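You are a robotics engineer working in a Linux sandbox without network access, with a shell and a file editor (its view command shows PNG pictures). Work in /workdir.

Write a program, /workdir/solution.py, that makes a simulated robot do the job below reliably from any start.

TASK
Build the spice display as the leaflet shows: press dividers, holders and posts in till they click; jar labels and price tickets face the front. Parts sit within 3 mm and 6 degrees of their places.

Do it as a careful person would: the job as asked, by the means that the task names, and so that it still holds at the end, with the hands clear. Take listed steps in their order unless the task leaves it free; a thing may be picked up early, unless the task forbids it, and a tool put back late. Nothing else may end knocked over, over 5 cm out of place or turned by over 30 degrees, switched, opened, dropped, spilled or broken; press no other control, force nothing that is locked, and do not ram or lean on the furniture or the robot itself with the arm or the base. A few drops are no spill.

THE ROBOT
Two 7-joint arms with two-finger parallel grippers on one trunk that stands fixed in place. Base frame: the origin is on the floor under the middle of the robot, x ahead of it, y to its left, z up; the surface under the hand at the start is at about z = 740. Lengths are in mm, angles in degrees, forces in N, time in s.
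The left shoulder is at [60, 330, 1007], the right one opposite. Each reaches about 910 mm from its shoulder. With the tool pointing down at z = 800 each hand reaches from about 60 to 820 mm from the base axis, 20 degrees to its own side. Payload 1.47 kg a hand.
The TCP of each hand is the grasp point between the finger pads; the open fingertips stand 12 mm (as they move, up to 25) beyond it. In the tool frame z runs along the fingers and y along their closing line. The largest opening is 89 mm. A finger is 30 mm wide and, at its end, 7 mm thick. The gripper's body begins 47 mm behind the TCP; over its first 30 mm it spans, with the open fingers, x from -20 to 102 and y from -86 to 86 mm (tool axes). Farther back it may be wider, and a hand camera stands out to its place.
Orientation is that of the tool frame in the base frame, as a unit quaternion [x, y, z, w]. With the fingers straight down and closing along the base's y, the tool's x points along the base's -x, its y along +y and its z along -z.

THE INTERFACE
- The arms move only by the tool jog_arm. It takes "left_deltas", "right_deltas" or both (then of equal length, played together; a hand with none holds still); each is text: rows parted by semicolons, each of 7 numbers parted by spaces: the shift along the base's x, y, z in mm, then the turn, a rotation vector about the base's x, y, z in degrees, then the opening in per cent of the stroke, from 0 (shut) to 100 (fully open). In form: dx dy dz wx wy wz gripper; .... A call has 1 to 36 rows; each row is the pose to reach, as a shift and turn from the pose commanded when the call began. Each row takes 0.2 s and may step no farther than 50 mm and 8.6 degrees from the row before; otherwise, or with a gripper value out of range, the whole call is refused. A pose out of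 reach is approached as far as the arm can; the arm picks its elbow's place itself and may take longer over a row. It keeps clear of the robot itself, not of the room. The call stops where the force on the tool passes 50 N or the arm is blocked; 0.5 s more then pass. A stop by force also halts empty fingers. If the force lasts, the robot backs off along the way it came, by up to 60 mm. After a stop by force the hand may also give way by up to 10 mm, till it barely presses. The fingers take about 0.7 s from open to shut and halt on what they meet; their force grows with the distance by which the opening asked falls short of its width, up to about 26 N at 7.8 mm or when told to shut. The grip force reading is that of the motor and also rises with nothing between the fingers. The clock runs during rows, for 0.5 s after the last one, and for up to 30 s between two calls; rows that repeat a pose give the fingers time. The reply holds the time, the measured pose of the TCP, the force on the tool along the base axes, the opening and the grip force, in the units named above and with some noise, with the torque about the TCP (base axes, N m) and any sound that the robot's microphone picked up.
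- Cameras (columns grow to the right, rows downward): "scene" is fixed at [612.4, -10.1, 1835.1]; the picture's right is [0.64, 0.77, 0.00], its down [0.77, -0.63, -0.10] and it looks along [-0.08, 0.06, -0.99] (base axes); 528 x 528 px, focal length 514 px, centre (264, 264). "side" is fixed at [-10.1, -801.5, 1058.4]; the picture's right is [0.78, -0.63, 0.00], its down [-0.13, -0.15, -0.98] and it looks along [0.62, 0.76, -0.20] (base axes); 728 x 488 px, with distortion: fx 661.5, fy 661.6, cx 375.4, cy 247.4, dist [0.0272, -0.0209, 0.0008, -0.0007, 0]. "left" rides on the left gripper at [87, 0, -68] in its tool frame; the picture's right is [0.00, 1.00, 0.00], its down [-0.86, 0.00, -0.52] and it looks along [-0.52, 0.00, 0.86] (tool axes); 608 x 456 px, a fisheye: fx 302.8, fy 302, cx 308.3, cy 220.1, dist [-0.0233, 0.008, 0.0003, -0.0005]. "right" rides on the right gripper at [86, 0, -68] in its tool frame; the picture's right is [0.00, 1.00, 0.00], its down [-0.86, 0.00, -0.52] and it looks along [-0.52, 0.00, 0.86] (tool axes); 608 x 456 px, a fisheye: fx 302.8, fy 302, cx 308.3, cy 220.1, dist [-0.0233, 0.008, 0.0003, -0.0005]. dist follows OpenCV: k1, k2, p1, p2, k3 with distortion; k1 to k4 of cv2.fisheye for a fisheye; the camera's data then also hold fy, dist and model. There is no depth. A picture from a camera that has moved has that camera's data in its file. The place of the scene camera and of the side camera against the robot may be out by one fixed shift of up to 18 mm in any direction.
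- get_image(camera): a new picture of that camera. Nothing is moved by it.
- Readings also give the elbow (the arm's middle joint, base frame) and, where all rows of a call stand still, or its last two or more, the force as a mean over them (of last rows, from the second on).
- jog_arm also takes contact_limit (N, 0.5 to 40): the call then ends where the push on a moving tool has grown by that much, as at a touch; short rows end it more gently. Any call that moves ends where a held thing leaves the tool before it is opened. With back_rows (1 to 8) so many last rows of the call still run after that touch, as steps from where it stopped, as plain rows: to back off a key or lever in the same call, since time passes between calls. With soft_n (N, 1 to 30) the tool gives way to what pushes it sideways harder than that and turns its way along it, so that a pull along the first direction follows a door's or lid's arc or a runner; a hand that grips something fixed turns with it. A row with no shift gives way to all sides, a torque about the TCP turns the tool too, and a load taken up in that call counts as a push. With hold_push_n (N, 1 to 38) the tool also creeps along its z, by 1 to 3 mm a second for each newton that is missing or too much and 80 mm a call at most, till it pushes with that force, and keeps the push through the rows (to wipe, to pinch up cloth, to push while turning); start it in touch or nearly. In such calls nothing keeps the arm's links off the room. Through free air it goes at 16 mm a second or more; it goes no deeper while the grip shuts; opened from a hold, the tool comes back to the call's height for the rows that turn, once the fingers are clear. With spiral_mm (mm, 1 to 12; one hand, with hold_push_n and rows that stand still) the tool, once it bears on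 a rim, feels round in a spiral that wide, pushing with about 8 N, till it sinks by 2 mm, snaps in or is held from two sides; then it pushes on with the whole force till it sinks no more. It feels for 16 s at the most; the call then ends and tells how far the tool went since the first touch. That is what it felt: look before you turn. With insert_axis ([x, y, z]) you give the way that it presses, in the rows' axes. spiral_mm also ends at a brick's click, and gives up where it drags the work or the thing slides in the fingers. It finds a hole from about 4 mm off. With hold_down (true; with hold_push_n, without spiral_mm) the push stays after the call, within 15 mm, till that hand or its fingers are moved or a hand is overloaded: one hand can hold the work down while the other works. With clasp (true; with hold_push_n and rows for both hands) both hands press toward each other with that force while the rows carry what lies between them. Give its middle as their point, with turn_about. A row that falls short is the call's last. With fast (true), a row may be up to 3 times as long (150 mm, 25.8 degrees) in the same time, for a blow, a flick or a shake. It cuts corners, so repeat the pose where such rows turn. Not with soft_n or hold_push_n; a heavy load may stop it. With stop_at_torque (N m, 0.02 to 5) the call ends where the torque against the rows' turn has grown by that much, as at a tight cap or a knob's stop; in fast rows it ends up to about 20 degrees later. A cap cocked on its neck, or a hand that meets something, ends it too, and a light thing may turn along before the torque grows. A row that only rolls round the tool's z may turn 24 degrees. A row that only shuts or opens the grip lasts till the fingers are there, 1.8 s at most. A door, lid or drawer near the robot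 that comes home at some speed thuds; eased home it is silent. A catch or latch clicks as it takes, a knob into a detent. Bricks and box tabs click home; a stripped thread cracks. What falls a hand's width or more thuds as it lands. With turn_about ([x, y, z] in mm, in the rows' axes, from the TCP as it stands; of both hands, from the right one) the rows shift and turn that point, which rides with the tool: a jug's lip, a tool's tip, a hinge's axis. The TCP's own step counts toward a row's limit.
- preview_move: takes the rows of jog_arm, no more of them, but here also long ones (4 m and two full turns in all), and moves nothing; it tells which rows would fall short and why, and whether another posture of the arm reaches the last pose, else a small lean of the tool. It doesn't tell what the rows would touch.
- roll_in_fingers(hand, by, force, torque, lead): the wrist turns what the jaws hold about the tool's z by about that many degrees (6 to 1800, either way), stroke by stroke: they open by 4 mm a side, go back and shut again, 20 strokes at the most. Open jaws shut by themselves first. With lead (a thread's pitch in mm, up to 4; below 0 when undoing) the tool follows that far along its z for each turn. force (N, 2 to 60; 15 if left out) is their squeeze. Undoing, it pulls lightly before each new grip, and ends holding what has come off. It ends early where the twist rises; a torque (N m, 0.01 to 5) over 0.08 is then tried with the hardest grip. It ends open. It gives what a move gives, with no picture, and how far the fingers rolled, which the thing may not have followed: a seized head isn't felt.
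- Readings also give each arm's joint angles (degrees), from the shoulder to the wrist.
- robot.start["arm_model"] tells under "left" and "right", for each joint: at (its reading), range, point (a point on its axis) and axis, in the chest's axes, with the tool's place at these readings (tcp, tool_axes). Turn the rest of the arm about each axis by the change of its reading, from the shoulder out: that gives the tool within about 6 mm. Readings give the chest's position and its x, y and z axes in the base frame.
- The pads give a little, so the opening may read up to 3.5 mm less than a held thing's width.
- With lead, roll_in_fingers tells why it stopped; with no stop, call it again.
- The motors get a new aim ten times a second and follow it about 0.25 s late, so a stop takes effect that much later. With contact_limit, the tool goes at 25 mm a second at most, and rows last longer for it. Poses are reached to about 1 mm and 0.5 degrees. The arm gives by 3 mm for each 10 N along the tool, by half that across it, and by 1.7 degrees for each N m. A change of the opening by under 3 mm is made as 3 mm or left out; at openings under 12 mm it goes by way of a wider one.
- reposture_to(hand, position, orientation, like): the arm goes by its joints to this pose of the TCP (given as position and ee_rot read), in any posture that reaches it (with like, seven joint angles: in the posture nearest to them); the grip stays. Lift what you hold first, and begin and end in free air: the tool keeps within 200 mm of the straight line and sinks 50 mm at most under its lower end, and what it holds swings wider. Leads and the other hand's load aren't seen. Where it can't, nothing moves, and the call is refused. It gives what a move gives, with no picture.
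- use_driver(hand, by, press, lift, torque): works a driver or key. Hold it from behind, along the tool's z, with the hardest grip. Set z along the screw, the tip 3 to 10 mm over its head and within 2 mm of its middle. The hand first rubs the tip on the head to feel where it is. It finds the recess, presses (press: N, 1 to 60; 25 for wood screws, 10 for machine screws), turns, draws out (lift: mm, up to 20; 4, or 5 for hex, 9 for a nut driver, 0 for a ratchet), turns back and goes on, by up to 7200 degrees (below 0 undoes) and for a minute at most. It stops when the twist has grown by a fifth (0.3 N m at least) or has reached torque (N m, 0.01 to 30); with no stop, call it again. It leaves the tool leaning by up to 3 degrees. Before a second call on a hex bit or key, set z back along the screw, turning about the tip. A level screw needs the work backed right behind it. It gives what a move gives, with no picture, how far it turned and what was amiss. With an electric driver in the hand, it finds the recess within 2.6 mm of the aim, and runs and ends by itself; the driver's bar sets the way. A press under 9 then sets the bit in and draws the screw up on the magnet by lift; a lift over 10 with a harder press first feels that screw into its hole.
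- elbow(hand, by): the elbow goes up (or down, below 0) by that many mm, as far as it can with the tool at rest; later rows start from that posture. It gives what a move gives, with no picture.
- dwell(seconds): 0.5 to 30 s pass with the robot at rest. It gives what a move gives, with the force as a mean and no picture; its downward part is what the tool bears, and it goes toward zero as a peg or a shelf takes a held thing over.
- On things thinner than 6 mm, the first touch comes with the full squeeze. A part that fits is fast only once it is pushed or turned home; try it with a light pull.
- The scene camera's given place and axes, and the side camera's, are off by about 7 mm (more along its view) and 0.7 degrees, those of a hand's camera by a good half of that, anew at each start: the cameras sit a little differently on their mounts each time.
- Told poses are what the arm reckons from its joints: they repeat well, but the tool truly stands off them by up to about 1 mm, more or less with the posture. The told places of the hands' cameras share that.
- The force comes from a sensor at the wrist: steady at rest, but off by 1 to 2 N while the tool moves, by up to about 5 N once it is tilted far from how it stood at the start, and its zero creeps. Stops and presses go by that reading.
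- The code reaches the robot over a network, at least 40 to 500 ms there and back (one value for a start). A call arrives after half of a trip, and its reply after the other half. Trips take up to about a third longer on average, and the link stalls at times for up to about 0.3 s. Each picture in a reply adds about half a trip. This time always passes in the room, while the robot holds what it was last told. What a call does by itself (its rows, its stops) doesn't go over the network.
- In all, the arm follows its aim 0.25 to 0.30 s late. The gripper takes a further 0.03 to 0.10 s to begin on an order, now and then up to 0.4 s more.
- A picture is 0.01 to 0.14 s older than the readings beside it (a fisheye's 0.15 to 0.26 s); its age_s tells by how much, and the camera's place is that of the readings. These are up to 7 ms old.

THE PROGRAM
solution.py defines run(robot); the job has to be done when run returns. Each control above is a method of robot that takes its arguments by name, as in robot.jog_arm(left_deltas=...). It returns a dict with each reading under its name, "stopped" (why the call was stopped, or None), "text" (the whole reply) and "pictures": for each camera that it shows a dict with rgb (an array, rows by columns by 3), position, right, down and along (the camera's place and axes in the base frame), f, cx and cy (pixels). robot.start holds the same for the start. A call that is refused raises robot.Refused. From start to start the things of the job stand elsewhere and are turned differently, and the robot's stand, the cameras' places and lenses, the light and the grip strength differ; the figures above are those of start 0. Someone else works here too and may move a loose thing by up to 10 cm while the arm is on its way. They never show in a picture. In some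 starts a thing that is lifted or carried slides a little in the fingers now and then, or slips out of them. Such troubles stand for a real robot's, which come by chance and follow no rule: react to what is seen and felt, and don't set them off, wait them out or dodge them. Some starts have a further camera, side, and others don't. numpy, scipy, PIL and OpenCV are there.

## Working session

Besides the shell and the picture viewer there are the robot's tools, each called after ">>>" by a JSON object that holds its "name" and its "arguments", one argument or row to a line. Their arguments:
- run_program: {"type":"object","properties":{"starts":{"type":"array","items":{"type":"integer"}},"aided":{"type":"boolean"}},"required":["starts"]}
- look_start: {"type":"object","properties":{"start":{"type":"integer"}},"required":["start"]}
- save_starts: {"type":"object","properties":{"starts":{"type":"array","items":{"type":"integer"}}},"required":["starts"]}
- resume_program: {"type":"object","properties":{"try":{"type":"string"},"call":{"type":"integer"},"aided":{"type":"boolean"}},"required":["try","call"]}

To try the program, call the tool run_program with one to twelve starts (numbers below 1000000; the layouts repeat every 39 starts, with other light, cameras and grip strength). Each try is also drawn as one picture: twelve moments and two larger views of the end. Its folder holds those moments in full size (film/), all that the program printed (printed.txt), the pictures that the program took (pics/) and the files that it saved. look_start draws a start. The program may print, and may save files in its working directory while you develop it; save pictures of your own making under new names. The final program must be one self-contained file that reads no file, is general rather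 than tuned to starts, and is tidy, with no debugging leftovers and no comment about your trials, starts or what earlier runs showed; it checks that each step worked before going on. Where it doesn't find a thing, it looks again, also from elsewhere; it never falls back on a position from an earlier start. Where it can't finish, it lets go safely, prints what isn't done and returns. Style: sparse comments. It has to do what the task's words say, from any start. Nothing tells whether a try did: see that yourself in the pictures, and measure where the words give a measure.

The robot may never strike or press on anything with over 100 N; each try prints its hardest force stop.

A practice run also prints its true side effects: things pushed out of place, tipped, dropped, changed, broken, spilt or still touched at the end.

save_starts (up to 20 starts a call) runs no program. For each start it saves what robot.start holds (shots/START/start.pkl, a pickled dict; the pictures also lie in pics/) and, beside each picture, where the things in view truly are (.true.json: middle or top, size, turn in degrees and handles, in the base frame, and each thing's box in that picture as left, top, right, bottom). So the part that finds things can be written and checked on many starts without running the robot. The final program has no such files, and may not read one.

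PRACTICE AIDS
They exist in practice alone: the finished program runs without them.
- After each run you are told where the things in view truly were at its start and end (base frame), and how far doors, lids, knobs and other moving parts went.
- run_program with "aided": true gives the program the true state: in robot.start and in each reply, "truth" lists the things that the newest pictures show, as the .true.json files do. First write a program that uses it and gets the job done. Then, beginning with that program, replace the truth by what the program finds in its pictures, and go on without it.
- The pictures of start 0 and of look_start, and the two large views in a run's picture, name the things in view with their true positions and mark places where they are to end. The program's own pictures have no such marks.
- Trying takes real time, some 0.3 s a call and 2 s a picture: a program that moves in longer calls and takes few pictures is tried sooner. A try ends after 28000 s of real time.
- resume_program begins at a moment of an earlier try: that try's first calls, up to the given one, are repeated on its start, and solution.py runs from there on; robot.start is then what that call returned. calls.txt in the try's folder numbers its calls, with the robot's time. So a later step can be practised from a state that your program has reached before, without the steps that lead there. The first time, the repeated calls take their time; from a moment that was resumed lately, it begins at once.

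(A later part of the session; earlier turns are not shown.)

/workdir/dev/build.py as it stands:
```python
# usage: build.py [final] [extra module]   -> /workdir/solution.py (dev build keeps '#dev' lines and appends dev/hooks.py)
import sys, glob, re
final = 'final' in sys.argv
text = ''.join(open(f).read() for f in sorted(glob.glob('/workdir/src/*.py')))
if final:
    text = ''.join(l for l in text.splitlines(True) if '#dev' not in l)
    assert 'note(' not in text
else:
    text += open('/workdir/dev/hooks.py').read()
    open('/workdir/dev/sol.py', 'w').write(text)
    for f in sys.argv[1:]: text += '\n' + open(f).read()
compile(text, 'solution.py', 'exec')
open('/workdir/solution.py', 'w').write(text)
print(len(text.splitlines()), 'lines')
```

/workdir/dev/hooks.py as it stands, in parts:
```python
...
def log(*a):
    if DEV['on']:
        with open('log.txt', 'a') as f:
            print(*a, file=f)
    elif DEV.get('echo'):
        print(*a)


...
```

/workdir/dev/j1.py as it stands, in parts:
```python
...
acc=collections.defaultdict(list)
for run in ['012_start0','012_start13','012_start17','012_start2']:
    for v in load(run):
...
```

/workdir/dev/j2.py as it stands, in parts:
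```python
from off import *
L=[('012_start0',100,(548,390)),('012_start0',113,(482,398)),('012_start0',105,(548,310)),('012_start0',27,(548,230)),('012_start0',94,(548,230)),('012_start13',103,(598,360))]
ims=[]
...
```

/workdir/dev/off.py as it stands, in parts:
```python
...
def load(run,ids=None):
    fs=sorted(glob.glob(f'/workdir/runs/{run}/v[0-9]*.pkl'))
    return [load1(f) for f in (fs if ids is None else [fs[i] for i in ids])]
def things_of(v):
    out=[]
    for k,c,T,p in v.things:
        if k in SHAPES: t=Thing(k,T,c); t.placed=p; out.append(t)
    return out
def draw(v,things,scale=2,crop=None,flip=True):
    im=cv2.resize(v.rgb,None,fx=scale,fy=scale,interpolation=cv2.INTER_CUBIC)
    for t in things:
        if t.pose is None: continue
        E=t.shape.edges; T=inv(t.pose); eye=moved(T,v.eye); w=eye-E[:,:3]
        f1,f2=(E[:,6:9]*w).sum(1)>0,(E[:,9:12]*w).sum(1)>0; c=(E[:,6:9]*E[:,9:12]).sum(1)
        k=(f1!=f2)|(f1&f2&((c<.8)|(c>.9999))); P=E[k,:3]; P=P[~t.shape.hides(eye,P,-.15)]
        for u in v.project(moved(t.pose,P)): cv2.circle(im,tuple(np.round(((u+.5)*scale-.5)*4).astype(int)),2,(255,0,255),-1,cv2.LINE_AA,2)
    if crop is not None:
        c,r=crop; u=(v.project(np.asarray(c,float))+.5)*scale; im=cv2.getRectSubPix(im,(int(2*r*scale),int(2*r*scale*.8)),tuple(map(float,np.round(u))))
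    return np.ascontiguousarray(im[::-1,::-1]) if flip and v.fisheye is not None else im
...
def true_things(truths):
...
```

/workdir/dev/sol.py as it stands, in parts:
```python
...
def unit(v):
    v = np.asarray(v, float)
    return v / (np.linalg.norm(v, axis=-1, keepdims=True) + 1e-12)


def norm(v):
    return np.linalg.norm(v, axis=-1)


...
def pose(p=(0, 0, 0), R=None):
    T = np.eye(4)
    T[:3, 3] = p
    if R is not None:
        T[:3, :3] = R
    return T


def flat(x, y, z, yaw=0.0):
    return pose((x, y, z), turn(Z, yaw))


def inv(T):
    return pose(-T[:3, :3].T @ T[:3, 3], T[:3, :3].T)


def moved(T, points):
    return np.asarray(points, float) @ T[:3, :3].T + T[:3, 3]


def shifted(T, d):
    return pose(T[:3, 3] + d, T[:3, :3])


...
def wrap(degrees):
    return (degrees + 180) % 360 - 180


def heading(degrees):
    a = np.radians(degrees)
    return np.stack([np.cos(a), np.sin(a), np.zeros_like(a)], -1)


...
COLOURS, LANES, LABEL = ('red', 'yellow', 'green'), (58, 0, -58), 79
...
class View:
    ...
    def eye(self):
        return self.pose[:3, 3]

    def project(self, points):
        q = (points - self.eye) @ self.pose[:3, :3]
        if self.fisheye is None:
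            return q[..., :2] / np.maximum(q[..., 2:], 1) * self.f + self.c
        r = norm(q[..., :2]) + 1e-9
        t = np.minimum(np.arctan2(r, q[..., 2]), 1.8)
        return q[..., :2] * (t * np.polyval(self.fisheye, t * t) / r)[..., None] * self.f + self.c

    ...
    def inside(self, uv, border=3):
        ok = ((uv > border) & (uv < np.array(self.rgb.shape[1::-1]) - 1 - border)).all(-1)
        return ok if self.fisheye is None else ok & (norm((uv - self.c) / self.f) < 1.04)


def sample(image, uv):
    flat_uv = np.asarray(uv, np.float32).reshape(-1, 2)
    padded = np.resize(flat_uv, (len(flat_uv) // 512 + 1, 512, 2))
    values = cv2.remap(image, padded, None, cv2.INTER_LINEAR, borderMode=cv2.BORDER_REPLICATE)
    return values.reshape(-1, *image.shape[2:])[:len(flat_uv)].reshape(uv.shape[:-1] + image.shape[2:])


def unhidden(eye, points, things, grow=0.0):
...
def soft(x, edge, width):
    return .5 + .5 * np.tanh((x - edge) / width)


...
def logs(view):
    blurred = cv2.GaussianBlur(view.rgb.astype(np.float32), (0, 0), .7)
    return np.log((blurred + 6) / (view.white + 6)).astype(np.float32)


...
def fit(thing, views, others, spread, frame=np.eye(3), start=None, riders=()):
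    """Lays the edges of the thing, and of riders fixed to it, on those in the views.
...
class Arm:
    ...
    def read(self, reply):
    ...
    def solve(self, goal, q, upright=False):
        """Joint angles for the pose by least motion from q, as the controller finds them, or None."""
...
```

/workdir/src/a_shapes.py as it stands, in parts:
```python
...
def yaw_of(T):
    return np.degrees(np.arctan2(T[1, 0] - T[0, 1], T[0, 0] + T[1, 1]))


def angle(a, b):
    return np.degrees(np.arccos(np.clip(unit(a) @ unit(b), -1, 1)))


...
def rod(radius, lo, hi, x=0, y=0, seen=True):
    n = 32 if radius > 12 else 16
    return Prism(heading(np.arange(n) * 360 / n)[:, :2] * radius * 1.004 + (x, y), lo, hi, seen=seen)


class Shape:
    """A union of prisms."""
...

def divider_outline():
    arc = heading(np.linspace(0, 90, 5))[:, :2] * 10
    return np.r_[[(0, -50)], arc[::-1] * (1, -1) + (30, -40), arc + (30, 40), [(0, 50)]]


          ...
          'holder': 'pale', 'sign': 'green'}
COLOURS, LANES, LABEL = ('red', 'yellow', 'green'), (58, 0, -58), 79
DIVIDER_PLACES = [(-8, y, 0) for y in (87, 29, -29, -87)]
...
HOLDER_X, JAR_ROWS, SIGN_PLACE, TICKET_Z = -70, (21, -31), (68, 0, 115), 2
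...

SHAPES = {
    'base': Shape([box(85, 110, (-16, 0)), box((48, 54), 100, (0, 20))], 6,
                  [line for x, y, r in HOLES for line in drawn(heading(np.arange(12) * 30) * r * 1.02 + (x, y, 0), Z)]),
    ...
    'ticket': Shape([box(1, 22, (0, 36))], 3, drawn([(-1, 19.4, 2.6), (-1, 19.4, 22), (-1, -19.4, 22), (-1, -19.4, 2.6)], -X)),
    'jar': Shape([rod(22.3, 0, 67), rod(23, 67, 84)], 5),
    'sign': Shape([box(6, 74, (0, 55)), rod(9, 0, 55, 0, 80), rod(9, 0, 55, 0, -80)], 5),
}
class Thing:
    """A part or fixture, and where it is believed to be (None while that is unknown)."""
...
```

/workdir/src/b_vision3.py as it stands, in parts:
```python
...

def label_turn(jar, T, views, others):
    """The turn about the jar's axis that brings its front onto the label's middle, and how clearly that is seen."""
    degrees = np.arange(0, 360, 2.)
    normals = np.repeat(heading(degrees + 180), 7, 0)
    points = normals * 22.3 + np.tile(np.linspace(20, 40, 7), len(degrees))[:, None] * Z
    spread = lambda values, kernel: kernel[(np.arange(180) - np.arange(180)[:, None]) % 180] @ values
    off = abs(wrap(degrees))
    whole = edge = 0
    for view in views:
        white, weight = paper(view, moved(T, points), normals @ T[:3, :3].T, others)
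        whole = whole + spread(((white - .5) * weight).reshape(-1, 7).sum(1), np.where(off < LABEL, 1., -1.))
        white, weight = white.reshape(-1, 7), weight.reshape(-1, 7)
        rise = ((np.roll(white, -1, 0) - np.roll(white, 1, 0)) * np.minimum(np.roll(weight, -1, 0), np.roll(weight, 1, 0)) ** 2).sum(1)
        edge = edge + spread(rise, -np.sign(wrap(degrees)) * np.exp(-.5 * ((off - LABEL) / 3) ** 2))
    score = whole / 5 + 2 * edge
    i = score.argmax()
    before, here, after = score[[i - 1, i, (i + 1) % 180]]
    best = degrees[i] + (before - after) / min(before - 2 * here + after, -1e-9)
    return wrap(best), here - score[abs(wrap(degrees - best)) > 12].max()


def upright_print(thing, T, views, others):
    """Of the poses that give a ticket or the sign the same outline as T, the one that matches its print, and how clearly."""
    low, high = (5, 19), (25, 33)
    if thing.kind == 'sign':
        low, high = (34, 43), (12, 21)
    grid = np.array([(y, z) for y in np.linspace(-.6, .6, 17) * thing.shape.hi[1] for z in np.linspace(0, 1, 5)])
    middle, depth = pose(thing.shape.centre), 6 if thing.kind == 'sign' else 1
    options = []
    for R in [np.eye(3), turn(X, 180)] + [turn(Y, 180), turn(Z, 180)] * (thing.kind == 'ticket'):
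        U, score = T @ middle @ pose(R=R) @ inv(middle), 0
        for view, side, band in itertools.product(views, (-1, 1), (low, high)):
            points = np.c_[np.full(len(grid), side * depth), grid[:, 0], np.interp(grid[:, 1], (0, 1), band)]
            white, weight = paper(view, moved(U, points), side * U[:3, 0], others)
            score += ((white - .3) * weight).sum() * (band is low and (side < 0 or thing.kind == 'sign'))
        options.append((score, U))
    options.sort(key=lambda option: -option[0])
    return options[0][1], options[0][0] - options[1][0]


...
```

View /workdir/view/a.png

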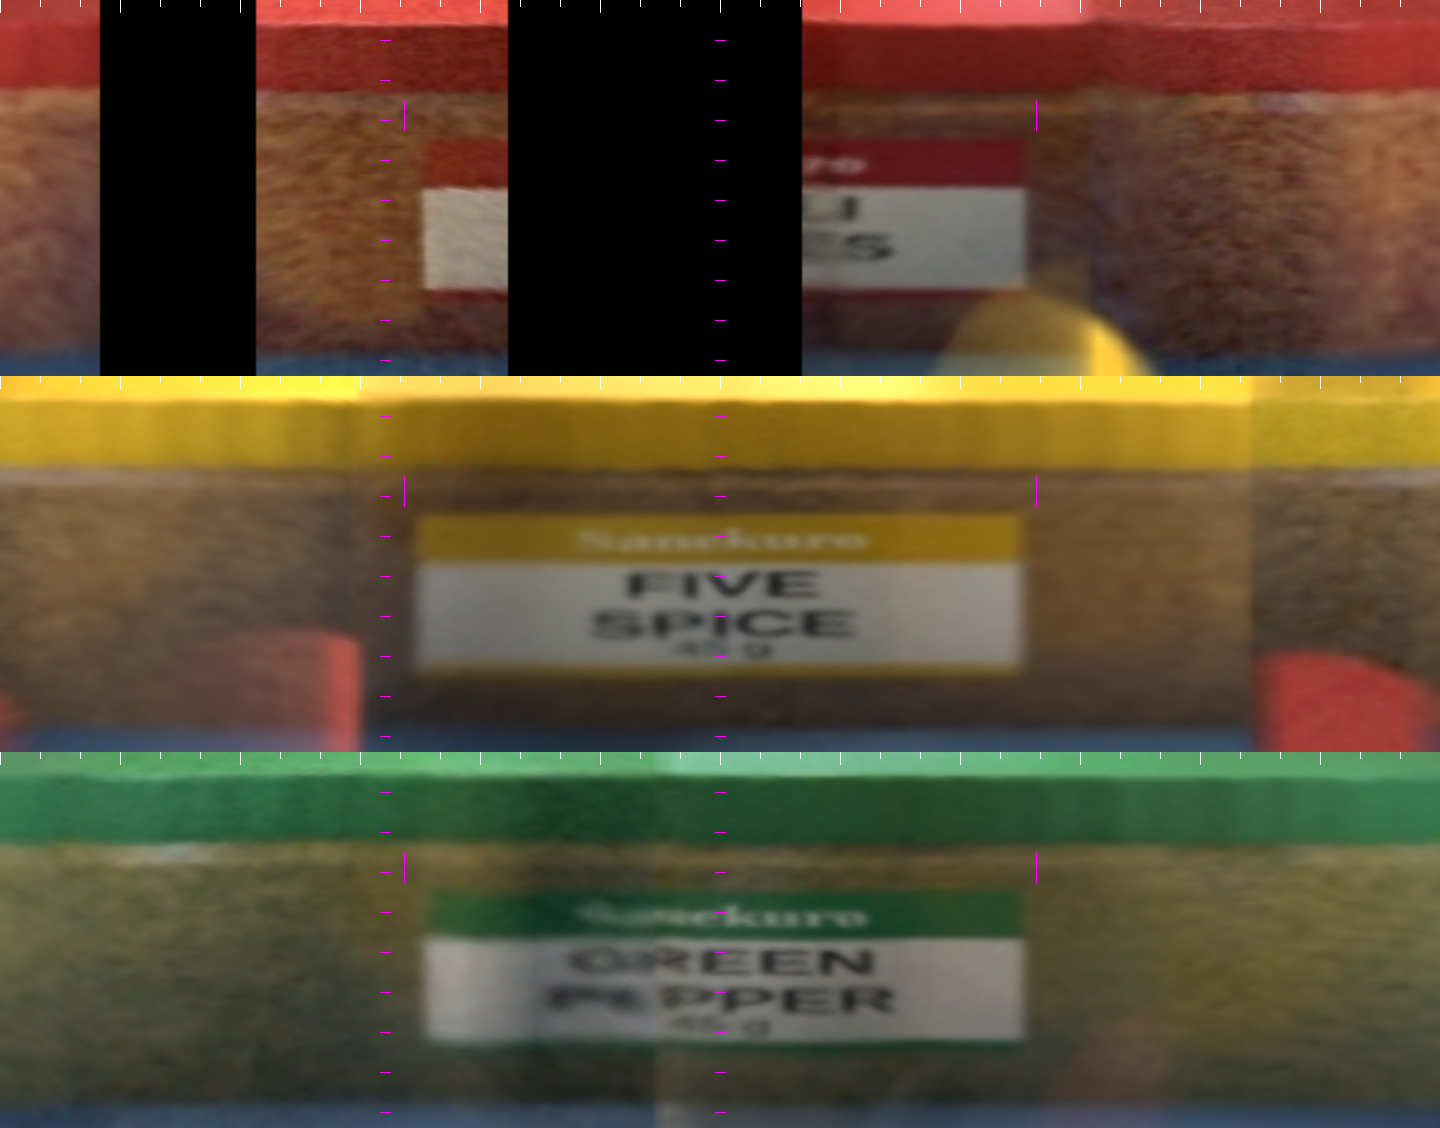

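```bash
cd /workdir/dev; cat > j4.py <<'E'
from off import *
acc=pickle.load(open('j1.pkl','rb'))
names='r_top z_top r_cap z_cap r_body r_foot z_foot r_lab z_w1 z_w0 z_l1 half'.split()
p0=np.array([22.6,84,22.6,67.2,22.8,21.5,.5,23,43.3,17.8,55.5,75.])
def model(p,eye):
    rt,zt,rc,zc,rb,rf,zf,rl,w1,w0,l1,half=p; out=[]
    az=np.degrees(np.arctan2(eye[1],eye[0])); D=norm(eye[:2])
    def ring(c,r,z,a): out.append((c,heading(a)*r+z*Z,heading(a+90)))
    ring(0,rt,zt,np.arange(0,360,12.))
    ring(2,rc,zc,az+np.arange(-60,61,10.)); ring(4,rf,zf,az+np.arange(-60,61,10.))
    for c,r,zs in((1,rc,np.linspace(70,81,4)),(3,rb,np.linspace(8,58,10))):
        for s in(-1,1): out.append((c,heading(np.array(az+s*np.degrees(np.arccos(23/max(D,24)))))*r+zs[:,None]*Z,np.tile(Z,(len(zs),1))))
    a=180+np.arange(-70,71,10.); a=a[abs(wrap(a-az))<55]
    for c,z in((5,w1),(6,w0),(7,l1)): ring(c,rl,z,a)
    for s in(-1,1):
        if abs(wrap(180+s*75-az))<55: zs=np.linspace(21,40,6); out.append((8,heading(np.array(180+s*half))*rl+zs[:,None]*Z,np.tile(Z,(6,1))))
    return np.concatenate([np.full(len(P),c) for c,P,_ in out]),np.concatenate([o[1] for o in out]),np.concatenate([o[2] for o in out])
data=[]
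for c in COLOURS:
    for fr,el,d,a,run,i,xyz in acc[c]:
        if fr<.7 or el>62 or d>240: continue
        v=load(run,[i])[0]; T=true_things([v.truth]); t=min((t for t in T if t.kind=='jar'),key=lambda t:norm(t.pose[:3,3]-xyz))
        oth=[x for x in T if x is not t]+v.blockers
        cl,P,_=model(p0,moved(inv(t.pose),v.eye)); ok=unhidden(v.eye,moved(t.pose,P),oth,2)&v.inside(v.project(moved(t.pose,P)),8)
        u=v.project(t.centre).round().astype(int); L=logs(v).astype(np.float16); v.rgb=np.broadcast_to(np.uint8(0),v.rgb.shape); v.jpg=None; v.blockers=[]
        data.append([v,t.pose,ok,L,np.zeros(4)])
print(len(data))
p=p0.copy()
for it,reach in enumerate((4,3,2,2,2)):
    H=np.diag(1/np.array([.5]*11+[2.])**2)*.01; g=H@(p0-p); store=[]; res=[[] for _ in range(9)]
    for D in data:
        v,T,ok,L,x=D; eye=moved(inv(T),v.eye)
        def pr(p,x):
            cl,P,A=model(p,eye); U=shifted(T,x[:3])@flat(0,0,0,x[3]); return cl[ok],v.project(moved(U,P[ok])),v.project(moved(U,P[ok]+A[ok]))
        cl,uv,uv2=pr(p,x); al=unit(uv2-uv); ac=al[:,::-1]*(1,-1); st=np.arange(-reach-1,reach+1.1,.25)
        line=uv[:,None]+ac[:,None]*st[:,None]; I=np.exp(L.astype(np.float32)); prof=sum(sample(I,line+al[:,None]*k) for k in(-2,-1,0,1,2))/5
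        ch=norm(prof[:,8:]-prof[:,:-8])/(prof.mean((1,2))[:,None]); j=ch.argmax(1); m=st[4:-4][j]; w=np.clip(ch.max(1)/.3,0,1)*(j>0)*(j<ch.shape[1]-1)/(1+m*m)/.25
        Jp=np.stack([((pr(p+.01*e,x)[1]-uv)*ac).sum(1)*100 for e in np.eye(12)],1); Jx=np.stack([((pr(p,x+.01*e)[1]-uv)*ac).sum(1)*100 for e in np.eye(4)],1)
        A=Jx.T@(w[:,None]*Jx)+np.diag(1/np.array([.25,.25,.2,.4])**2); B=Jx.T@(w[:,None]*Jp); bx=Jx.T@(w*m)-x/np.array([.25,.25,.2,.4])**2
        H+=Jp.T@(w[:,None]*Jp)-B.T@np.linalg.solve(A,B); g+=Jp.T@(w*m)-B.T@np.linalg.solve(A,bx); store.append((A,B,bx))
        for c in range(9): res[c]+=list(m[cl==c])
    dp=np.linalg.solve(H,g); p+=dp
    for D,(A,B,bx) in zip(data,store): D[4]=D[4]+np.linalg.solve(A,bx-B@dp)
    print(dict(zip(names,p.round(2).tolist()))); print([round(1.48*np.median(np.abs(r)),2) for r in res], np.std([D[4] for D in data],0).round(2), np.mean([D[4] for D in data],0).round(2))
E
python3 j4.py
```

```text
245
{'r_top': 22.43, 'z_top': 83.74, 'r_cap': 22.63, 'z_cap': 67.11, 'r_body': 22.7, 'r_foot': 22.28, 'z_foot': 0.79, 'r_lab': 23.27, 'z_w1': 43.97, 'z_w0': 18.39, 'z_l1': 55.97, 'half': 75.34}
[np.float64(1.11), np.float64(1.48), np.float64(1.11), np.float64(1.48), np.float64(1.85), np.float64(0.74), np.float64(0.74), np.float64(1.11), np.float64(0.74)] [0.25 0.29 0.19 0.11] [ 0.09  0.03 -0.   -0.01]
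{'r_top': 22.38, 'z_top': 83.71, 'r_cap': 22.64, 'z_cap': 67.13, 'r_body': 22.68, 'r_foot': 22.67, 'z_foot': 1.3, 'r_lab': 23.3, 'z_w1': 44.06, 'z_w0': 18.47, 'z_l1': 56.04, 'half': 75.3}
[np.float64(0.37), np.float64(0.74), np.float64(0.74), np.float64(1.11), np.float64(0.37), np.float64(0.37), np.float64(0.37), np.float64(0.37), np.float64(0.0)] [0.33 0.38 0.21 0.11] [ 0.11  0.04  0.   -0.03]
{'r_top': 22.36, 'z_top': 83.7, 'r_cap': 22.65, 'z_cap': 67.15, 'r_body': 22.7, 'r_foot': 22.81, 'z_foot': 1.53, 'r_lab': 23.29, 'z_w1': 44.07, 'z_w0': 18.48, 'z_l1': 56.05, 'half': 75.3}
[np.float64(0.37), np.float64(0.37), np.float64(0.37), np.float64(1.11), np.float64(0.37), np.float64(0.37), np.float64(0.37), np.float64(0.37), np.float64(0.0)] [0.35 0.41 0.22 0.11] [ 0.11  0.05  0.   -0.03]
{'r_top': 22.35, 'z_top': 83.71, 'r_cap': 22.64, 'z_cap': 67.16, 'r_body': 22.71, 'r_foot': 22.85, 'z_foot': 1.6, 'r_lab': 23.29, 'z_w1': 44.07, 'z_w0': 18.48, 'z_l1': 56.05, 'half': 75.3}
[np.float64(0.37), np.float64(0.37), np.float64(0.37), np.float64(1.11), np.float64(0.37), np.float64(0.37), np.float64(0.37), np.float64(0.37), np.float64(0.0)] [0.36 0.42 0.22 0.11] [ 0.11  0.06  0.   -0.03]
{'r_top': 22.35, 'z_top': 83.71, 'r_cap': 22.64, 'z_cap': 67.16, 'r_body': 22.72, 'r_foot': 22.86, 'z_foot': 1.62, 'r_lab': 23.28, 'z_w1': 44.07, 'z_w0': 18.48, 'z_l1': 56.04, 'half': 75.3}
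[np.float64(0.37), np.float64(0.37), np.float64(0.37), np.float64(1.11), np.float64(0.37), np.float64(0.37), np.float64(0.37), np.float64(0.37), np.float64(0.0)] [0.36 0.43 0.22 0.11] [ 0.11  0.06  0.   -0.03]
```

```bash
cd /workdir/dev; cat > j5.py <<'E'
from off import *
acc=pickle.load(open('j1.pkl','rb'))
az=np.arange(-180,180,5.)
for c in COLOURS:
    on=[];offl=[]
    for fr,el,d,a,run,i,xyz in acc[c][::2]:
        v=load(run,[i])[0]; T=true_things([v.truth]); t=min((t for t in T if t.kind=='jar'),key=lambda t:norm(t.pose[:3,3]-xyz))
        oth=[x for x in T if x is not t]+v.blockers
        n=heading(az+180); B=[]; ok=np.ones(len(az),bool)
        for zs in ((47,50,53),(21,26,31,36,41)):
            P=moved(t.pose,n[:,None]*23.2+np.array(zs)[:,None]*Z); uv=v.project(P)
            ok&=(v.inside(uv)&unhidden(v.eye,P.reshape(-1,3),oth,1.5).reshape(P.shape[:2])).all(1)
            B.append(np.median(sample(logs(v),uv),1))
        f=(unit(v.eye-P[:,2])*(n@t.pose[:3,:3].T)).sum(1); ok&=f>.3
        D=B[1]-B[0]; on+=list(D[ok&(abs(az)<70)]); offl+=list(D[ok&(abs(az)>82)])
    for nm,D in(('on',on),('off',offl)): print(c,nm,len(D),np.percentile(D,[5,25,50,75,95],axis=0).T.round(2).tolist())
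E
python3 j5.py
```

```text
red on 51 [[-0.17, -0.0, 0.18, 0.22, 0.26], [0.24, 0.63, 1.15, 1.28, 1.37], [0.37, 0.63, 1.09, 1.24, 1.32]]
red off 306 [[-0.32, -0.18, -0.13, -0.07, 0.07], [-0.31, -0.15, -0.08, 0.02, 0.2], [-0.33, -0.06, 0.02, 0.13, 0.44]]
yellow on 390 [[-0.27, -0.12, -0.02, 0.02, 0.06], [-0.1, 0.03, 0.17, 0.23, 0.27], [0.33, 0.57, 0.91, 1.21, 1.47]]
yellow off 572 [[-0.29, -0.2, -0.14, -0.1, -0.03], [-0.23, -0.16, -0.11, -0.06, -0.01], [-0.18, -0.06, -0.0, 0.06, 0.15]]
green on 325 [[-0.02, 0.23, 0.41, 0.7, 1.27], [-0.33, -0.1, 0.08, 0.34, 0.53], [-0.1, 0.15, 0.29, 0.62, 0.96]]
green off 607 [[-0.3, -0.2, -0.15, -0.08, 0.01], [-0.24, -0.17, -0.12, -0.07, 0.01], [-0.37, -0.1, -0.03, 0.02, 0.13]]
```

```bash
cd /workdir/dev; sed -i "s/for nm,D in(('on',on),('off',offl)).*/for nm,D in(('on',on),('off',offl)): print(c,nm,len(D),np.percentile(np.array(D)@{'red':(-1,.6,.4),'yellow':(-.5,-.5,1),'green':(.7,-1,.3)}[c],[1,5,25,50,75,95,99]).round(2).tolist())/" j5.py; sed -i 's/acc\[c\]\[::2\]/acc[c]/' j5.py; python3 j5.py; grep -nE '^(print|found|study|plan|gone)' ../runs/012_start0/log.txt | grep 'red jar'
```

```text
red on 132 [0.36, 0.41, 0.61, 0.9, 1.04, 1.18, 1.26]
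red off 626 [-0.11, -0.03, 0.04, 0.09, 0.15, 0.31, 0.4]
yellow on 903 [0.35, 0.43, 0.61, 0.85, 1.12, 1.41, 1.64]
yellow off 1082 [-0.12, -0.04, 0.05, 0.1, 0.2, 0.33, 0.4]
green on 650 [0.13, 0.19, 0.25, 0.34, 0.48, 0.65, 0.7]
green off 1110 [-0.06, -0.04, -0.01, 0.0, 0.02, 0.04, 0.07]
91:print red jar (548.3 390.4 751.4 y-23.3 t0.1) 7.36
92:found red jar (548.3 390.4 751.4 y-23.3 t0.1) 1.1
111:print red jar (648.4 310.0 751.8 y87.5 t0.2) 2.64
112:found red jar (648.4 310.0 751.8 y87.5 t0.2) 1.1
1042:print red jar (548.3 390.4 751.4 y-23.0 t0.1) 8.23
1043:plan red jar (548.3 390.4 751.4 y-23.0 t0.1) 0.28 left (548.4 390.4 840.7 y157 t0) 72 left (589.4 68.2 847.0 y180 t0) 62
1058:plan red jar (589.7 67.9 808.9 y-0.2 t0.1) 0.0 left (589.4 67.9 898.9 y180 t0) None left (589.0 68.2 847.7 y180 t0) 62
1061:plan red jar (589.7 67.9 808.8 y-0.2 t0.1) 0.18 left (589.4 67.9 898.8 y180 t0) None left (481.9 398.1 841.7 y180 t0) 62
1071:print red jar (481.2 397.6 749.5 y53.4 t0.9) 0.03
1078:print red jar (481.6 398.4 750.4 y-4.5 t0.8) 0.47
1085:print red jar (481.8 398.0 751.4 y5.9 t0.4) 9.2
1086:plan red jar (481.8 398.0 751.4 y5.9 t0.4) 0.15 left (481.4 397.6 840.7 y-174 t0) 72 left (589.4 68.2 847.0 y180 t0) 62
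1146:print red jar (589.4 67.7 756.5 y0.7 t1.6) 1.0
1247:print red jar (648.4 310.0 751.8 y87.5 t0.2) 2.65
1248:plan red jar (648.4 310.0 751.8 y87.5 t0.2) 0.32 left (648.2 309.8 841.1 y-122 t0) 72 left (537.4 68.3 847.0 y150 t0) 62
1290:print red jar (542.6 66.8 757.2 y-147.4 t2.8) 0.81
```

```bash
cd /workdir; python3 - <<'E'
import re
p='src/a_shapes.py'; s=open(p).read()
s=s.replace("(58, 0, -58), 79","(58, 0, -58), 75.3")
s=s.replace("""    'jar': Shape([rod(22.3, 0, 67), rod(23, 67, 84)], 5),
""","""    'jar': Shape(JAR, 5),
""")
s=s.replace("""def divider_outline():""","""def label_lines():
    \"\"\"The borders of a jar label's white field.\"\"\"
    out = heading(180 + np.linspace(-LABEL, LABEL, 13))
    arcs = [(23.3 * a + z * Z, 23.3 * b + z * Z, unit(a + b), unit(a + b)) for a, b in zip(out, out[1:]) for z in (18.5, 44)]
    return arcs + [(23.3 * n + 18.5 * Z, 23.3 * n + 56 * Z, n, n) for n in out[[0, -1]]]


def divider_outline():""")
s=s.replace("""
SHAPES = {""","""
JAR = [rod(21, 0, 1.4, seen=False), rod(22.7, 1.4, 67.1), rod(22.5, 67.1, 83.7)]
LABELLED_JAR = Shape(JAR, 4, label_lines())
SHAPES = {""")
open(p,'w').write(s)
p='src/b_vision3.py'; s=open(p).read()
a=s.index('def label_turn'); b=s.index('def upright_print')
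s=s[:a]+'''# How much paler than the coloured band above it a label's field is, in a mix of channels that is 1 at half way.
PALER = {'red': (-2.9, 1.75, 1.15), 'yellow': (-1.3, -1.3, 2.6), 'green': (6, -8.6, 2.6)}


def label_turn(jar, T, views, others):
    """The turn about the jar's axis that brings its front onto the label's middle, and how clearly that is seen."""
    degrees = np.arange(0, 360, 2.)
    normals = heading(degrees + 180)
    points = moved(T, normals[:, None] * 23.2 + np.outer((48, 50, 52, 22, 27, 32, 36, 40), Z))
    votes = 0
    for view in views:
        uv = view.project(points)
        seen = view.inside(uv) & unhidden(view.eye, points.reshape(-1, 3), others + view.blockers, 1.5).reshape(-1, 8)
        pale = np.ma.array(sample(logs(view), uv) @ PALER[jar.colour], mask=~seen)
        label = soft(np.ma.median(pale[:, 3:], 1) - np.ma.median(pale[:, :3], 1), 1, .4) - .5
        towards = view.eye - points[:, 4]
        votes += label.filled(0) * np.clip((unit(towards) * (normals @ T[:3, :3].T)).sum(1) - .2, 0, .5) * 400 / np.maximum(norm(towards), 150)
    score = np.clip(LABEL - abs(wrap(degrees - degrees[:, None])), -1, 1) @ votes
    best = degrees[score.argmax()]
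    return wrap(best), score.max() - score[abs(wrap(degrees - best)) > 12].max()


'''+s[b:]
open(p,'w').write(s)
E
python3 dev/build.py; cd dev; cat > h1.py <<'E'
from off import *
import re
def true_base(truth,B):
    src=[];dst=[]
    for t in true_things([truth]):
        if t.kind in('divider','holder') and abs(t.pose[2,3]-758)<1.6 and t.tilt<2:
            q=moved(inv(B),t.pose[:3,3]); P=np.array(DIVIDER_PLACES if t.kind=='divider' else [(HOLDER_X,y,0) for y in LANES],float)
            i=norm(P-q).argmin()
            if norm(P[i]-q)<6: src.append(P[i]); dst.append(q)
    if len(src)<3: return B
    src,dst=np.array(src),np.array(dst)
    x=least_squares(lambda x:np.r_[(moved(flat(x[0],x[1],0,x[2]),src)-dst)[:,:2].ravel(),x*.3],np.zeros(3)).x
    return B@flat(x[0],x[1],0,x[2])
def cases(runs,kinds,tag='align'):
    for run in runs:
        for l in open(f'../runs/{run}/log.txt'):
            if l.startswith(tag):
                ids=eval(l[l.rindex('['):]); 
                if len(ids)<2: continue
                V=load(run,ids); v=V[-1]; th=things_of(v); things=[x for x in v.things if x[0] in SHAPES]
                if tag=='align':
                    side=[i for i,a in enumerate(v.arms) if a[3] is not None]
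                    if not side: continue
                    k,c,T,p=v.things[v.arms[side[0]][3]]
                    if k not in kinds: continue
                    part=next(t for t in th if t.pose is not None and np.allclose(t.pose,T)); tool=v.arms[side[0]][0]
                base=next(t for t in th if t.kind=='base'); truth=(V[0].truth or [])+(V[1].truth or [])
                tt=min((t for t in true_things([v.truth]) if (t.kind,t.colour)==(k,c)),key=lambda t:norm(t.mid-part.centre),default=None)
                if tt is None or norm(tt.mid-part.centre)>15: tt=None
                yield run,ids,V,[t for t in th if t.pose is not None],base,part,tool,tt,true_base(v.truth,base.pose)
RUNS=['012_start0','012_start13','012_start17','012_start2']
H={'jar':42,'divider':16,'holder':6,'ticket':18,'sign':27.5}
def err(T,B,tt,TB):
    mine=moved(inv(B)@T,(0,0,H[tt.kind])); true=moved(inv(TB),tt.mid)
    y=wrap(yaw_of(inv(B)@T)-yaw_of(inv(TB)@tt.pose))
    if tt.kind in('divider','holder','sign'): y=wrap(2*y)/2
    return np.r_[mine-true,y,angle(T[:3,2],Z)-tt.tilt]
def summary(name,E):
    E=np.array(E); print('%-22s n%d mean'%(name,len(E)),E.mean(0).round(2),'sd',E.std(0).round(2),'max',abs(E).max(0).round(1))
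E
cat > h2.py <<'E'
from h1 import *
import collections; R=collections.defaultdict(list)
for run,ids,V,th,base,part,tool,tt,TB in cases(RUNS,['jar']):
    if tt is None: continue
    others=[t for t in th if t is not part]; P0=[v.pose.copy() for v in V]; riders=[t for t in th if t.placed and t.kind in('divider','post')]
    nb=[t for t in th if t is not base]; line=''
    for mode in('none','each','joint'):
        for v,P in zip(V,P0): v.pose=P.copy()
        B=base.pose
        if mode=='joint':
            B,met,l=fit(base,V,nb,(1.5,1.5,.3,0,0,.7),riders=riders)
        if mode=='each':
            for v in V:
                T,met,l=fit(base,[v],nb,(1.5,1.5,1.5,0,0,0),riders=riders); line+=' [%s %.2f %d]'%((base.pose-T)[:3,3].round(1),met,l)
                if met>.45 and l>100: v.pose=shifted(v.pose,(base.pose-T)[:3,3])
        sp=np.array([3,1,4,1.5,4,2])
        T,met,l=max((fit(part,V,others,sp*s,tool[:3,:3]) for s in(1,.33)),key=lambda r:r[1])
        d,m=label_turn(part,T,V,others); R[mode+' coarse'].append(err(T@flat(0,0,0,d),B,tt,TB))
        lab=Thing('jar',part.pose@flat(0,0,0,d),part.colour,LABELLED_JAR)
        T2,met2,l=max((fit(lab,V,others,sp*s,tool[:3,:3]) for s in(1,.33)),key=lambda r:r[1]); R[mode+' fine'].append(err(T2,B,tt,TB))
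        if mode=='none': line+=' %.0f m%.1f met %.2f %.2f %s'%(d,m,met,met2,R[mode+' fine'][-1].round(1))
    print(run[9:],ids,part.colour[0],line)
for k in R: summary(k,R[k])
E
time python3 h2.py
```

```text
2030 lines
0 [115, 116] r  -2 m5.1 met 0.74 0.77 [-0.4  0.5  0.1  0.7  0.3] [[-0.7 -1.7  0.8] 0.75 3346] [[ 1.5 -1.1 -1. ] 0.67 3304]
0 [117, 118] r  2 m4.9 met 0.74 0.76 [-1.2  0.3 -0.1  0.8  0.2] [[-0.6 -1.7  0.9] 0.75 3325] [[ 1.5 -0.9 -1.4] 0.67 3184]
0 [119, 120] r  2 m4.8 met 0.71 0.74 [-0.2  0.3  0.4 -0.   0. ] [[-0.6 -1.6  0.9] 0.74 3321] [[ 1.4 -0.7 -0.9] 0.66 3222]
0 [121, 122] r  6 m4.6 met 0.71 0.74 [-0.9  0.8 -0.4 -0.9 -0.7] [[-0.6 -1.7  0.9] 0.75 3312] [[ 1.3 -0.9 -0.6] 0.67 3226]
0 [127, 128] g  6 m4.6 met 0.78 0.77 [-0.1  1.6 -0.2  2.1  0.2] [[-0.5 -1.6  0.5] 0.77 2392] [[ 0.7 -0.7 -1.4] 0.70 3032]
0 [133, 134] y  6 m4.5 met 0.72 0.72 [0.1 0.9 0.4 2.1 1.1] [[-0.9 -1.2  0.2] 0.76 2507] [[ 0.6 -0.5 -1. ] 0.73 2670]
0 [135, 136] y  2 m4.6 met 0.74 0.73 [-0.3  0.5 -1.2  2.9  0.4] [[-0.9 -1.1  0.3] 0.75 2486] [[ 0.7 -0.5 -1.6] 0.75 2505]
0 [140, 141] r  -70 m1.7 met 0.76 0.77 [-1.4  0.7 -0.1  3.1 -0.7] [[-0.2 -1.4  0.5] 0.76 2314] [[ 1.1 -0.5 -0.7] 0.75 2233]
0 [142, 143] r  -74 m1.4 met 0.77 0.76 [-1.  -0.3 -0.   0.1 -0.4] [[-0.2 -1.4  0.4] 0.76 2299] [[ 0.9 -0.2 -0.7] 0.76 2175]
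0 [147, 148] g  2 m4.8 met 0.76 0.76 [ 0.2  0.2 -0.2 -1.1 -0.5] [[ 0.1 -0.4 -0.6] 0.75 1531] [[ 0.6 -0.3 -0.6] 0.78 2440]
0 [153, 154] y  8 m4.8 met 0.77 0.77 [-0.9  1.   0.4  4.6  0.9] [[-0.1 -0.7 -0.3] 0.77 1698] [[ 0.6 -0.6 -0.6] 0.68 2526]
0 [155, 156] y  10 m4.7 met 0.76 0.77 [-0.7  0.7 -0.3  3.2  1.1] [[ 0.2 -0.6 -0.5] 0.77 1681] [[ 0.7 -0.5 -0.5] 0.69 2485]
13 [110, 111] r  4 m4.9 met 0.71 0.72 [-1.1  1.9 -0.5  1.1  1. ] [[-0.7 -1.6  1.2] 0.68 3288] [[ 0.9 -1.6 -1.3] 0.60 3325]
13 [112, 113] r  2 m5.0 met 0.67 0.68 [-0.5  2.2 -1.1  1.8 -0.8] [[-0.5 -1.5  1.2] 0.69 3225] [[ 1.2 -1.7 -1.2] 0.61 3376]
13 [121, 122] g  -2 m5.2 met 0.71 0.72 [-0.1  2.5 -0.5  2.1  0.7] [[-0.7 -1.4  0.7] 0.70 2143] [[ 0.2 -1.3 -2.1] 0.64 3033]
13 [123, 124] g  4 m4.8 met 0.69 0.72 [ 0.5  2.4 -0.8  2.6  0.4] [[-0.5 -1.5  0.7] 0.70 2121] [[ 0.2 -1.5 -1.6] 0.61 2910]
13 [129, 130] y  4 m4.6 met 0.71 0.71 [ 0.7  1.7 -0.   0.1  1.1] [[-0.6 -1.   0.2] 0.70 2439] [[-0.4 -1.2 -2.5] 0.67 2676]
13 [131, 132] y  8 m4.6 met 0.71 0.67 [ 0.8  2.3 -1.   3.2 -0.4] [[ 0.1 -0.6 -0.1] 0.70 2416] [[-0.6 -1.4 -0.5] 0.62 2713]
13 [133, 134] y  4 m4.8 met 0.73 0.72 [ 0.4  2.6 -0.1 -0.  -0.6] [[-0.  -0.8  0. ] 0.70 2419] [[-0.5 -1.3 -1.2] 0.65 2674]
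13 [138, 139] r  2 m4.8 met 0.74 0.74 [-0.1  1.6  0.1  0.2  1.3] [[ 0.7 -1.2  1. ] 0.68 2115] [[ 0.7 -1.6 -0.9] 0.67 2885]
13 [140, 141] r  8 m4.5 met 0.73 0.72 [-0.4  1.2 -0.3  4.1 -0.3] [[ 0.8 -1.1  0.9] 0.68 2114] [[ 0.4 -1.3 -0.6] 0.65 2811]
13 [142, 143] r  4 m4.3 met 0.72 0.72 [-0.2  0.9 -0.  -0.3  0.3] [[ 0.8 -1.   1. ] 0.69 2110] [[ 0.6 -1.4 -0.9] 0.65 2760]
13 [150, 151] g  0 m5.0 met 0.70 0.69 [-0.4  0.7 -0.4  1.3  1.8] [[ 0.  -0.5 -0.3] 0.69 1579] [[-0.1 -1.3 -0.9] 0.66 2619]
13 [152, 153] g  4 m5.0 met 0.69 0.72 [-0.1  1.9 -1.   3.   0.5] [[ 1.  -0.4 -0.3] 0.69 1580] [[ 0.1 -1.4 -1. ] 0.63 2725]
13 [159, 160] y  8 m4.5 met 0.71 0.72 [-0.6  1.9 -0.   4.6  1.5] [[ 1.1 -0.4 -0.3] 0.69 1622] [[ 0.3 -1.4 -1. ] 0.65 2728]
13 [161, 162] y  10 m4.5 met 0.70 0.69 [-0.9  1.7  0.   5.5  1.2] [[ 1.3 -0.3 -0.3] 0.69 1624] [[ 0.1 -1.5 -0.8] 0.62 2782]
13 [163, 164] y  10 m4.3 met 0.72 0.70 [-1.6  1.4 -0.5  2.7  2. ] [[ 1.3 -0.4 -0.4] 0.69 1631] [[ 0.1 -1.4 -1.3] 0.65 2763]
17 [130, 131] r  -4 m4.6 met 0.70 0.68 [ 0.   0.3 -0.3 -0.2 -0.3] [[-0.9 -0.9  0.9] 0.74 3310] [[ 0.5 -0.6 -0.9] 0.64 3367]
17 [132, 133] r  2 m4.7 met 0.68 0.69 [-0.2  0.1 -0.6 -0.  -0.2] [[-0.7 -0.8  0.8] 0.74 3293] [[ 0.4 -0.9 -0.7] 0.65 3243]
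17 [138, 139] g  6 m5.1 met 0.70 0.75 [ 0.1  0.5 -0.2  1.6 -0.6] [[-1.1 -1.   0.8] 0.76 2177] [[-0.3 -0.6 -1.9] 0.67 3013]
17 [144, 145] y  4 m4.8 met 0.75 0.73 [ 0.5 -0.1 -0.2  0.1 -0.6] [[-1.  -0.5  0.4] 0.75 2492] [[ 0.1 -0.4 -1.7] 0.73 2394]
17 [146, 147] y  4 m4.9 met 0.71 0.71 [ 0.9  0.1 -0.6 -1.5 -0.2] [[-1.  -0.4  0.4] 0.75 2477] [[-0.1 -0.4 -2.5] 0.71 2442]
17 [151, 152] r  2 m4.4 met 0.75 0.76 [ 0.1 -0.2  0.1  1.2 -0.2] [[-0.4 -0.1  0.3] 0.73 2215] [[ 0.3 -0.5 -0.5] 0.73 2513]
17 [153, 154] r  4 m4.8 met 0.74 0.75 [ 0.5 -0.1  0.7  0.3 -0.5] [[-0.4 -0.1  0.3] 0.74 2215] [[ 0.5 -0.4 -1.1] 0.71 2273]
17 [159, 160] g  0 m4.8 met 0.72 0.71 [ 0.6 -0.2  0.   0.3 -0.2] [[-0.2 -0.1 -0.3] 0.76 1593] [[ 0.1 -0.5 -0.6] 0.78 2493]
17 [161, 162] g  2 m4.6 met 0.69 0.70 [ 0.8  0.2 -0.  -0.7 -0.6] [[-0.6 -0.2 -0.4] 0.74 1603] [[ 0.3 -0.4 -0.2] 0.77 2317]
17 [166, 167] y  -4 m5.3 met 0.75 0.77 [-0.2  0.4  0.2  2.7  1.6] [[ 0.3  0.1 -0.2] 0.77 1657] [[-0.3 -0.6 -0.5] 0.71 2549]
17 [168, 169] y  10 m4.7 met 0.73 0.72 [-0.5 -0.7  0.1  2.4  1.9] [[ 0.1  0.1 -0.2] 0.77 1658] [[ 0.3 -0.6 -0.9] 0.70 2221]
2 [94, 95] r  0 m4.3 met 0.77 0.78 [-0.4 -0.2  0.2  0.6  0.6] [[-1.7 -0.9  1.1] 0.76 3227] [[ 0.3  0.4 -0.5] 0.70 2751]
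2 [96, 97] r  2 m4.9 met 0.77 0.79 [-0.3 -0.5  0.7  1.5 -0.7] [[-1.5 -0.8  0.8] 0.76 3216] [[ 0.2  0.2 -0.7] 0.71 2888]
2 [102, 103] g  8 m4.6 met 0.77 0.77 [-0.  -0.2  0.1  1.7  0.3] [[-1.9 -1.1  0.4] 0.77 2105] [[ 0.3  0.3 -2.5] 0.73 2333]
2 [104, 105] g  4 m5.0 met 0.82 0.78 [-0.3 -0.3  0.2  1.7 -0.2] [[-1.7 -1.1  0.3] 0.78 2122] [[ 0.2  0.2 -2.1] 0.74 2392]
2 [110, 111] y  8 m4.7 met 0.77 0.74 [ 0.1 -0.1  0.5  2.1  0.1] [[-1.6 -0.8  0.6] 0.77 2433] [[ 0.  -0.  -0.4] 0.75 2096]
2 [112, 113] y  6 m4.7 met 0.76 0.73 [ 0.  -0.2 -0.7  1.1 -0.1] [[-0.6 -0.3  0. ] 0.79 2427] [[ 0.5  0.4 -0.2] 0.75 2168]
2 [118, 119] r  -2 m4.4 met 0.76 0.76 [-0.3 -0.2  0.7 -0.7  0.8] [[-0.5 -0.5 -0.2] 0.77 2113] [[ 0.8  0.6 -0.4] 0.74 2748]
2 [120, 121] r  4 m4.6 met 0.77 0.78 [ 0.  -0.9  1.1 -0.5  0.1] [[-0.4 -0.4 -0.3] 0.78 2110] [[ 0.4  0.7 -0.6] 0.75 2815]
2 [125, 126] g  6 m4.9 met 0.77 0.76 [ 0.1 -0.7 -0.8  1.9  0. ] [[-1.4  0.1 -0.2] 0.78 1583] [[ 0.2  0.4 -0.5] 0.78 2311]
2 [127, 128] g  8 m4.7 met 0.75 0.75 [-0.8 -0.4 -0.1  1.6 -1. ] [[-1.3 -0.1  0.1] 0.78 1572] [[ 0.3  0.3 -0.3] 0.79 2461]
2 [139, 140] y  4 m4.6 met 0.80 0.79 [-0.2 -1.   0.6  1.9 -0.8] [[-0.6  0.1 -0.2] 0.81 1620] [[ 0.5  0.5 -0.5] 0.72 2663]
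2 [141, 142] y  10 m4.3 met 0.76 0.78 [-0.4 -0.1  0.5  1.8  0.7] [[-0.5  0.2 -0.3] 0.83 1623] [[ 0.3  0.5 -0.5] 0.74 2749]
none coarse            n50 mean [-0.14  0.61 -0.13  2.67  0.15] sd [0.65 1.   0.52 1.8  0.81] max [1.8 2.6 1.5 6.6 1.8]
none fine              n50 mean [-0.21  0.59 -0.1   1.4   0.23] sd [0.57 0.96 0.49 1.56 0.78] max [1.6 2.6 1.2 5.5 2. ]
each coarse            n50 mean [ 0.12  0.1  -1.09  1.44  0.31] sd [0.64 0.57 0.9  1.98 0.83] max [2.4 1.6 3.3 5.2 2. ]
each fine              n50 mean [ 0.15  0.16 -1.01  0.25  0.34] sd [0.55 0.55 0.93 2.1  0.8 ] max [1.7 1.6 3.3 5.  2. ]
joint coarse           n50 mean [ 0.22  0.11 -0.51  2.49  0.15] sd [0.69 0.58 0.56 1.73 0.83] max [1.9 1.4 1.7 6.3 2.1]
joint fine             n50 mean [ 0.15  0.11 -0.47  1.22  0.24] sd [0.61 0.57 0.5  1.52 0.76] max [1.7 1.5 2.  5.1 2. ]
real	0m53.543s
user	1m38.220s
sys	0m0.803s
```

```bash
cd /workdir/dev; cat > h3.py <<'E'
from h1 import *
import collections; R=collections.defaultdict(list)
for run,ids,V,th,base,part,tool,tt,TB in cases(RUNS,['jar']):
    if tt is None: continue
    others=[t for t in th if t is not part]; riders=[t for t in th if t.placed and t.kind in('divider','post')]
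    nb=[t for t in th if t is not base]; line=''
    B,met,l=fit(base,V,nb,(1.5,1.5,.3,0,0,.7),riders=riders)
    sp=np.array([3,1,4,1.5,4,2])
    T,met,l=max((fit(part,V,others,sp*s,tool[:3,:3]) for s in(1,.33)),key=lambda r:r[1])
    d,m=label_turn(part,T,V,others); T=T@flat(0,0,0,d); R['coarse'].append(err(T,B,tt,TB))
    lab=Thing('jar',T,part.colour,LABELLED_JAR)
    for nm,W,sp in(('both',V,(1,1,1,1,1,4)),('obs',V[:1],(1,1,1,1,1,4)),('obs2',V[:1],(1,1,.5,.3,.3,4))):
        T2,met2,l=fit(lab,W,others,sp,T[:3,:3]); R[nm].append(err(T2,B,tt,TB))
    e=moved(inv(T),V[0].eye)
    print(run[9:],ids,part.colour[0],'az %.0f'%wrap(np.degrees(np.arctan2(e[1],e[0]))-180),[R[k][-1][3].round(1).item() for k in R])
for k in R: summary(k,R[k])
E
time python3 h3.py | awk 'NR%2==0 || /mean/'
```

```text
0 [117, 118] r az 53 [0.6, 0.5, 3.0, 2.8]
0 [121, 122] r az 50 [-1.5, -1.2, 1.7, 1.6]
0 [133, 134] y az 49 [4.4, 1.7, 3.4, 3.5]
0 [140, 141] r az 126 [2.4, 2.3, 0.7, 0.5]
0 [147, 148] g az 53 [0.2, -1.6, 0.4, 0.3]
0 [155, 156] y az 44 [4.5, 2.8, 1.7, 1.6]
13 [112, 113] r az 53 [1.7, -0.3, 2.6, 2.8]
13 [123, 124] g az 51 [3.7, 1.5, 2.0, 1.6]
13 [131, 132] y az 47 [2.7, -0.1, 2.5, 2.2]
13 [138, 139] r az 54 [2.6, -1.0, -0.9, -0.8]
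13 [142, 143] r az 52 [0.2, -1.1, -1.2, -1.7]
13 [152, 153] g az 51 [0.7, 2.7, 2.9, 2.4]
13 [161, 162] y az 44 [6.3, 5.1, 4.8, 4.6]
17 [130, 131] r az 58 [1.6, -0.6, 1.4, 1.5]
17 [138, 139] g az 52 [2.0, 1.0, 0.7, 0.3]
17 [146, 147] y az 51 [1.8, -1.5, 1.6, 1.8]
17 [153, 154] r az 52 [1.6, -0.4, -0.9, -1.1]
17 [161, 162] g az 54 [-0.0, -1.5, 1.3, 1.3]
17 [168, 169] y az 44 [4.9, 2.1, 2.3, 2.2]
2 [96, 97] r az 51 [2.8, 1.2, 2.7, 2.8]
2 [104, 105] g az 50 [4.3, 1.3, 1.3, 1.4]
2 [112, 113] y az 48 [3.0, 0.6, 2.1, 2.1]
2 [120, 121] r az 49 [1.6, -0.9, -0.9, -0.9]
2 [127, 128] g az 45 [4.6, 1.0, 0.1, -0.4]
2 [141, 142] y az 44 [3.9, 1.5, 1.9, 1.9]
coarse                 n50 mean [ 0.23  0.14 -0.49  2.43  0.14] sd [0.64 0.61 0.55 1.73 0.82] max [1.8 1.6 1.7 6.3 1.8]
both                   n50 mean [ 0.19  0.14 -0.46  0.66  0.24] sd [0.6  0.62 0.5  1.55 0.77] max [1.4 1.6 1.6 5.1 1.9]
obs                    n50 mean [-0.34 -0.04 -0.05  1.56  0.36] sd [0.63 0.86 0.53 1.42 0.6 ] max [2.  2.1 1.5 4.8 2.2]
obs2                   n50 mean [-0.17  0.2  -0.17  1.51  0.18] sd [0.65 0.84 0.48 1.49 0.72] max [1.7 2.  1.4 4.6 1.7]
real	0m27.497s
user	0m45.522s
sys	0m0.706s
```

```bash
cd /workdir/dev; cat > h4.py <<'E'
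from h1 import *
ims=[]
for run,ids,V,th,base,part,tool,tt,TB in cases(RUNS,['jar']):
    if (run[9:],ids[0]) not in (('13',161),('0',133),('17',168),('0',117),('13',142),('2',96)): continue
    others=[t for t in th if t is not part]
    sp=np.array([3,1,4,1.5,4,2])
    T,met,l=max((fit(part,V,others,sp*s,tool[:3,:3]) for s in(1,.33)),key=lambda r:r[1])
    d,m=label_turn(part,T,V,others); T=T@flat(0,0,0,d)
    lab=Thing('jar',T,part.colour,LABELLED_JAR)
    lab.pose,met2,l=fit(lab,V[:1],others,(1,1,1,1,1,4),T[:3,:3]); print(run,ids,err(lab.pose,base.pose,tt,TB).round(1),tt.tilt,yaw_of(tt.pose),yaw_of(TB),yaw_of(base.pose))
    v=V[0]; v.rgb=np.clip(v.rgb*(230/v.white.mean())*1.3,0,255).astype(np.uint8)
    im=draw(v,[lab],4,(lab.centre,75))[:,60:540]; m=(im==(255,0,255)).all(2); ims.append(im)
cv2.imwrite('../view/a.png',np.vstack([np.hstack(ims[:3]),np.hstack(ims[3:])])[...,::-1])
E
sed -i 's/astype(int)),2,(255,0,255),-1/astype(int)),2+scale,(255,0,255),-1/' off.py; python3 h4.py
```

```text
012_start0 [117, 118] [-1.7  1.  -0.4  3.4 -0.5] 1 2.0 0.28136194453065305 -0.1475706715261933
012_start0 [133, 134] [-0.7  1.3  1.1  3.7  0.7] 0 2.0 0.28136194453065305 -0.1475706715261933
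012_start13 [142, 143] [-1.  -0.3 -0.1 -0.8 -0.1] 1 4.0 0.32394019794723833 -0.1220576710164034
012_start13 [161, 162] [-1.   1.5  0.1  5.1  0.7] 2 4.0 0.32394019794723833 -0.1220576710164034
012_start17 [168, 169] [-0.7 -0.6  0.3  2.5  1. ] 1 6.000000000000001 -0.09528839830289716 -0.07033711301048631
012_start2 [96, 97] [-0.7 -0.   0.8  2.8 -0.2] 2 0.0 -0.00031749102996930464 -0.10978465469333946
```

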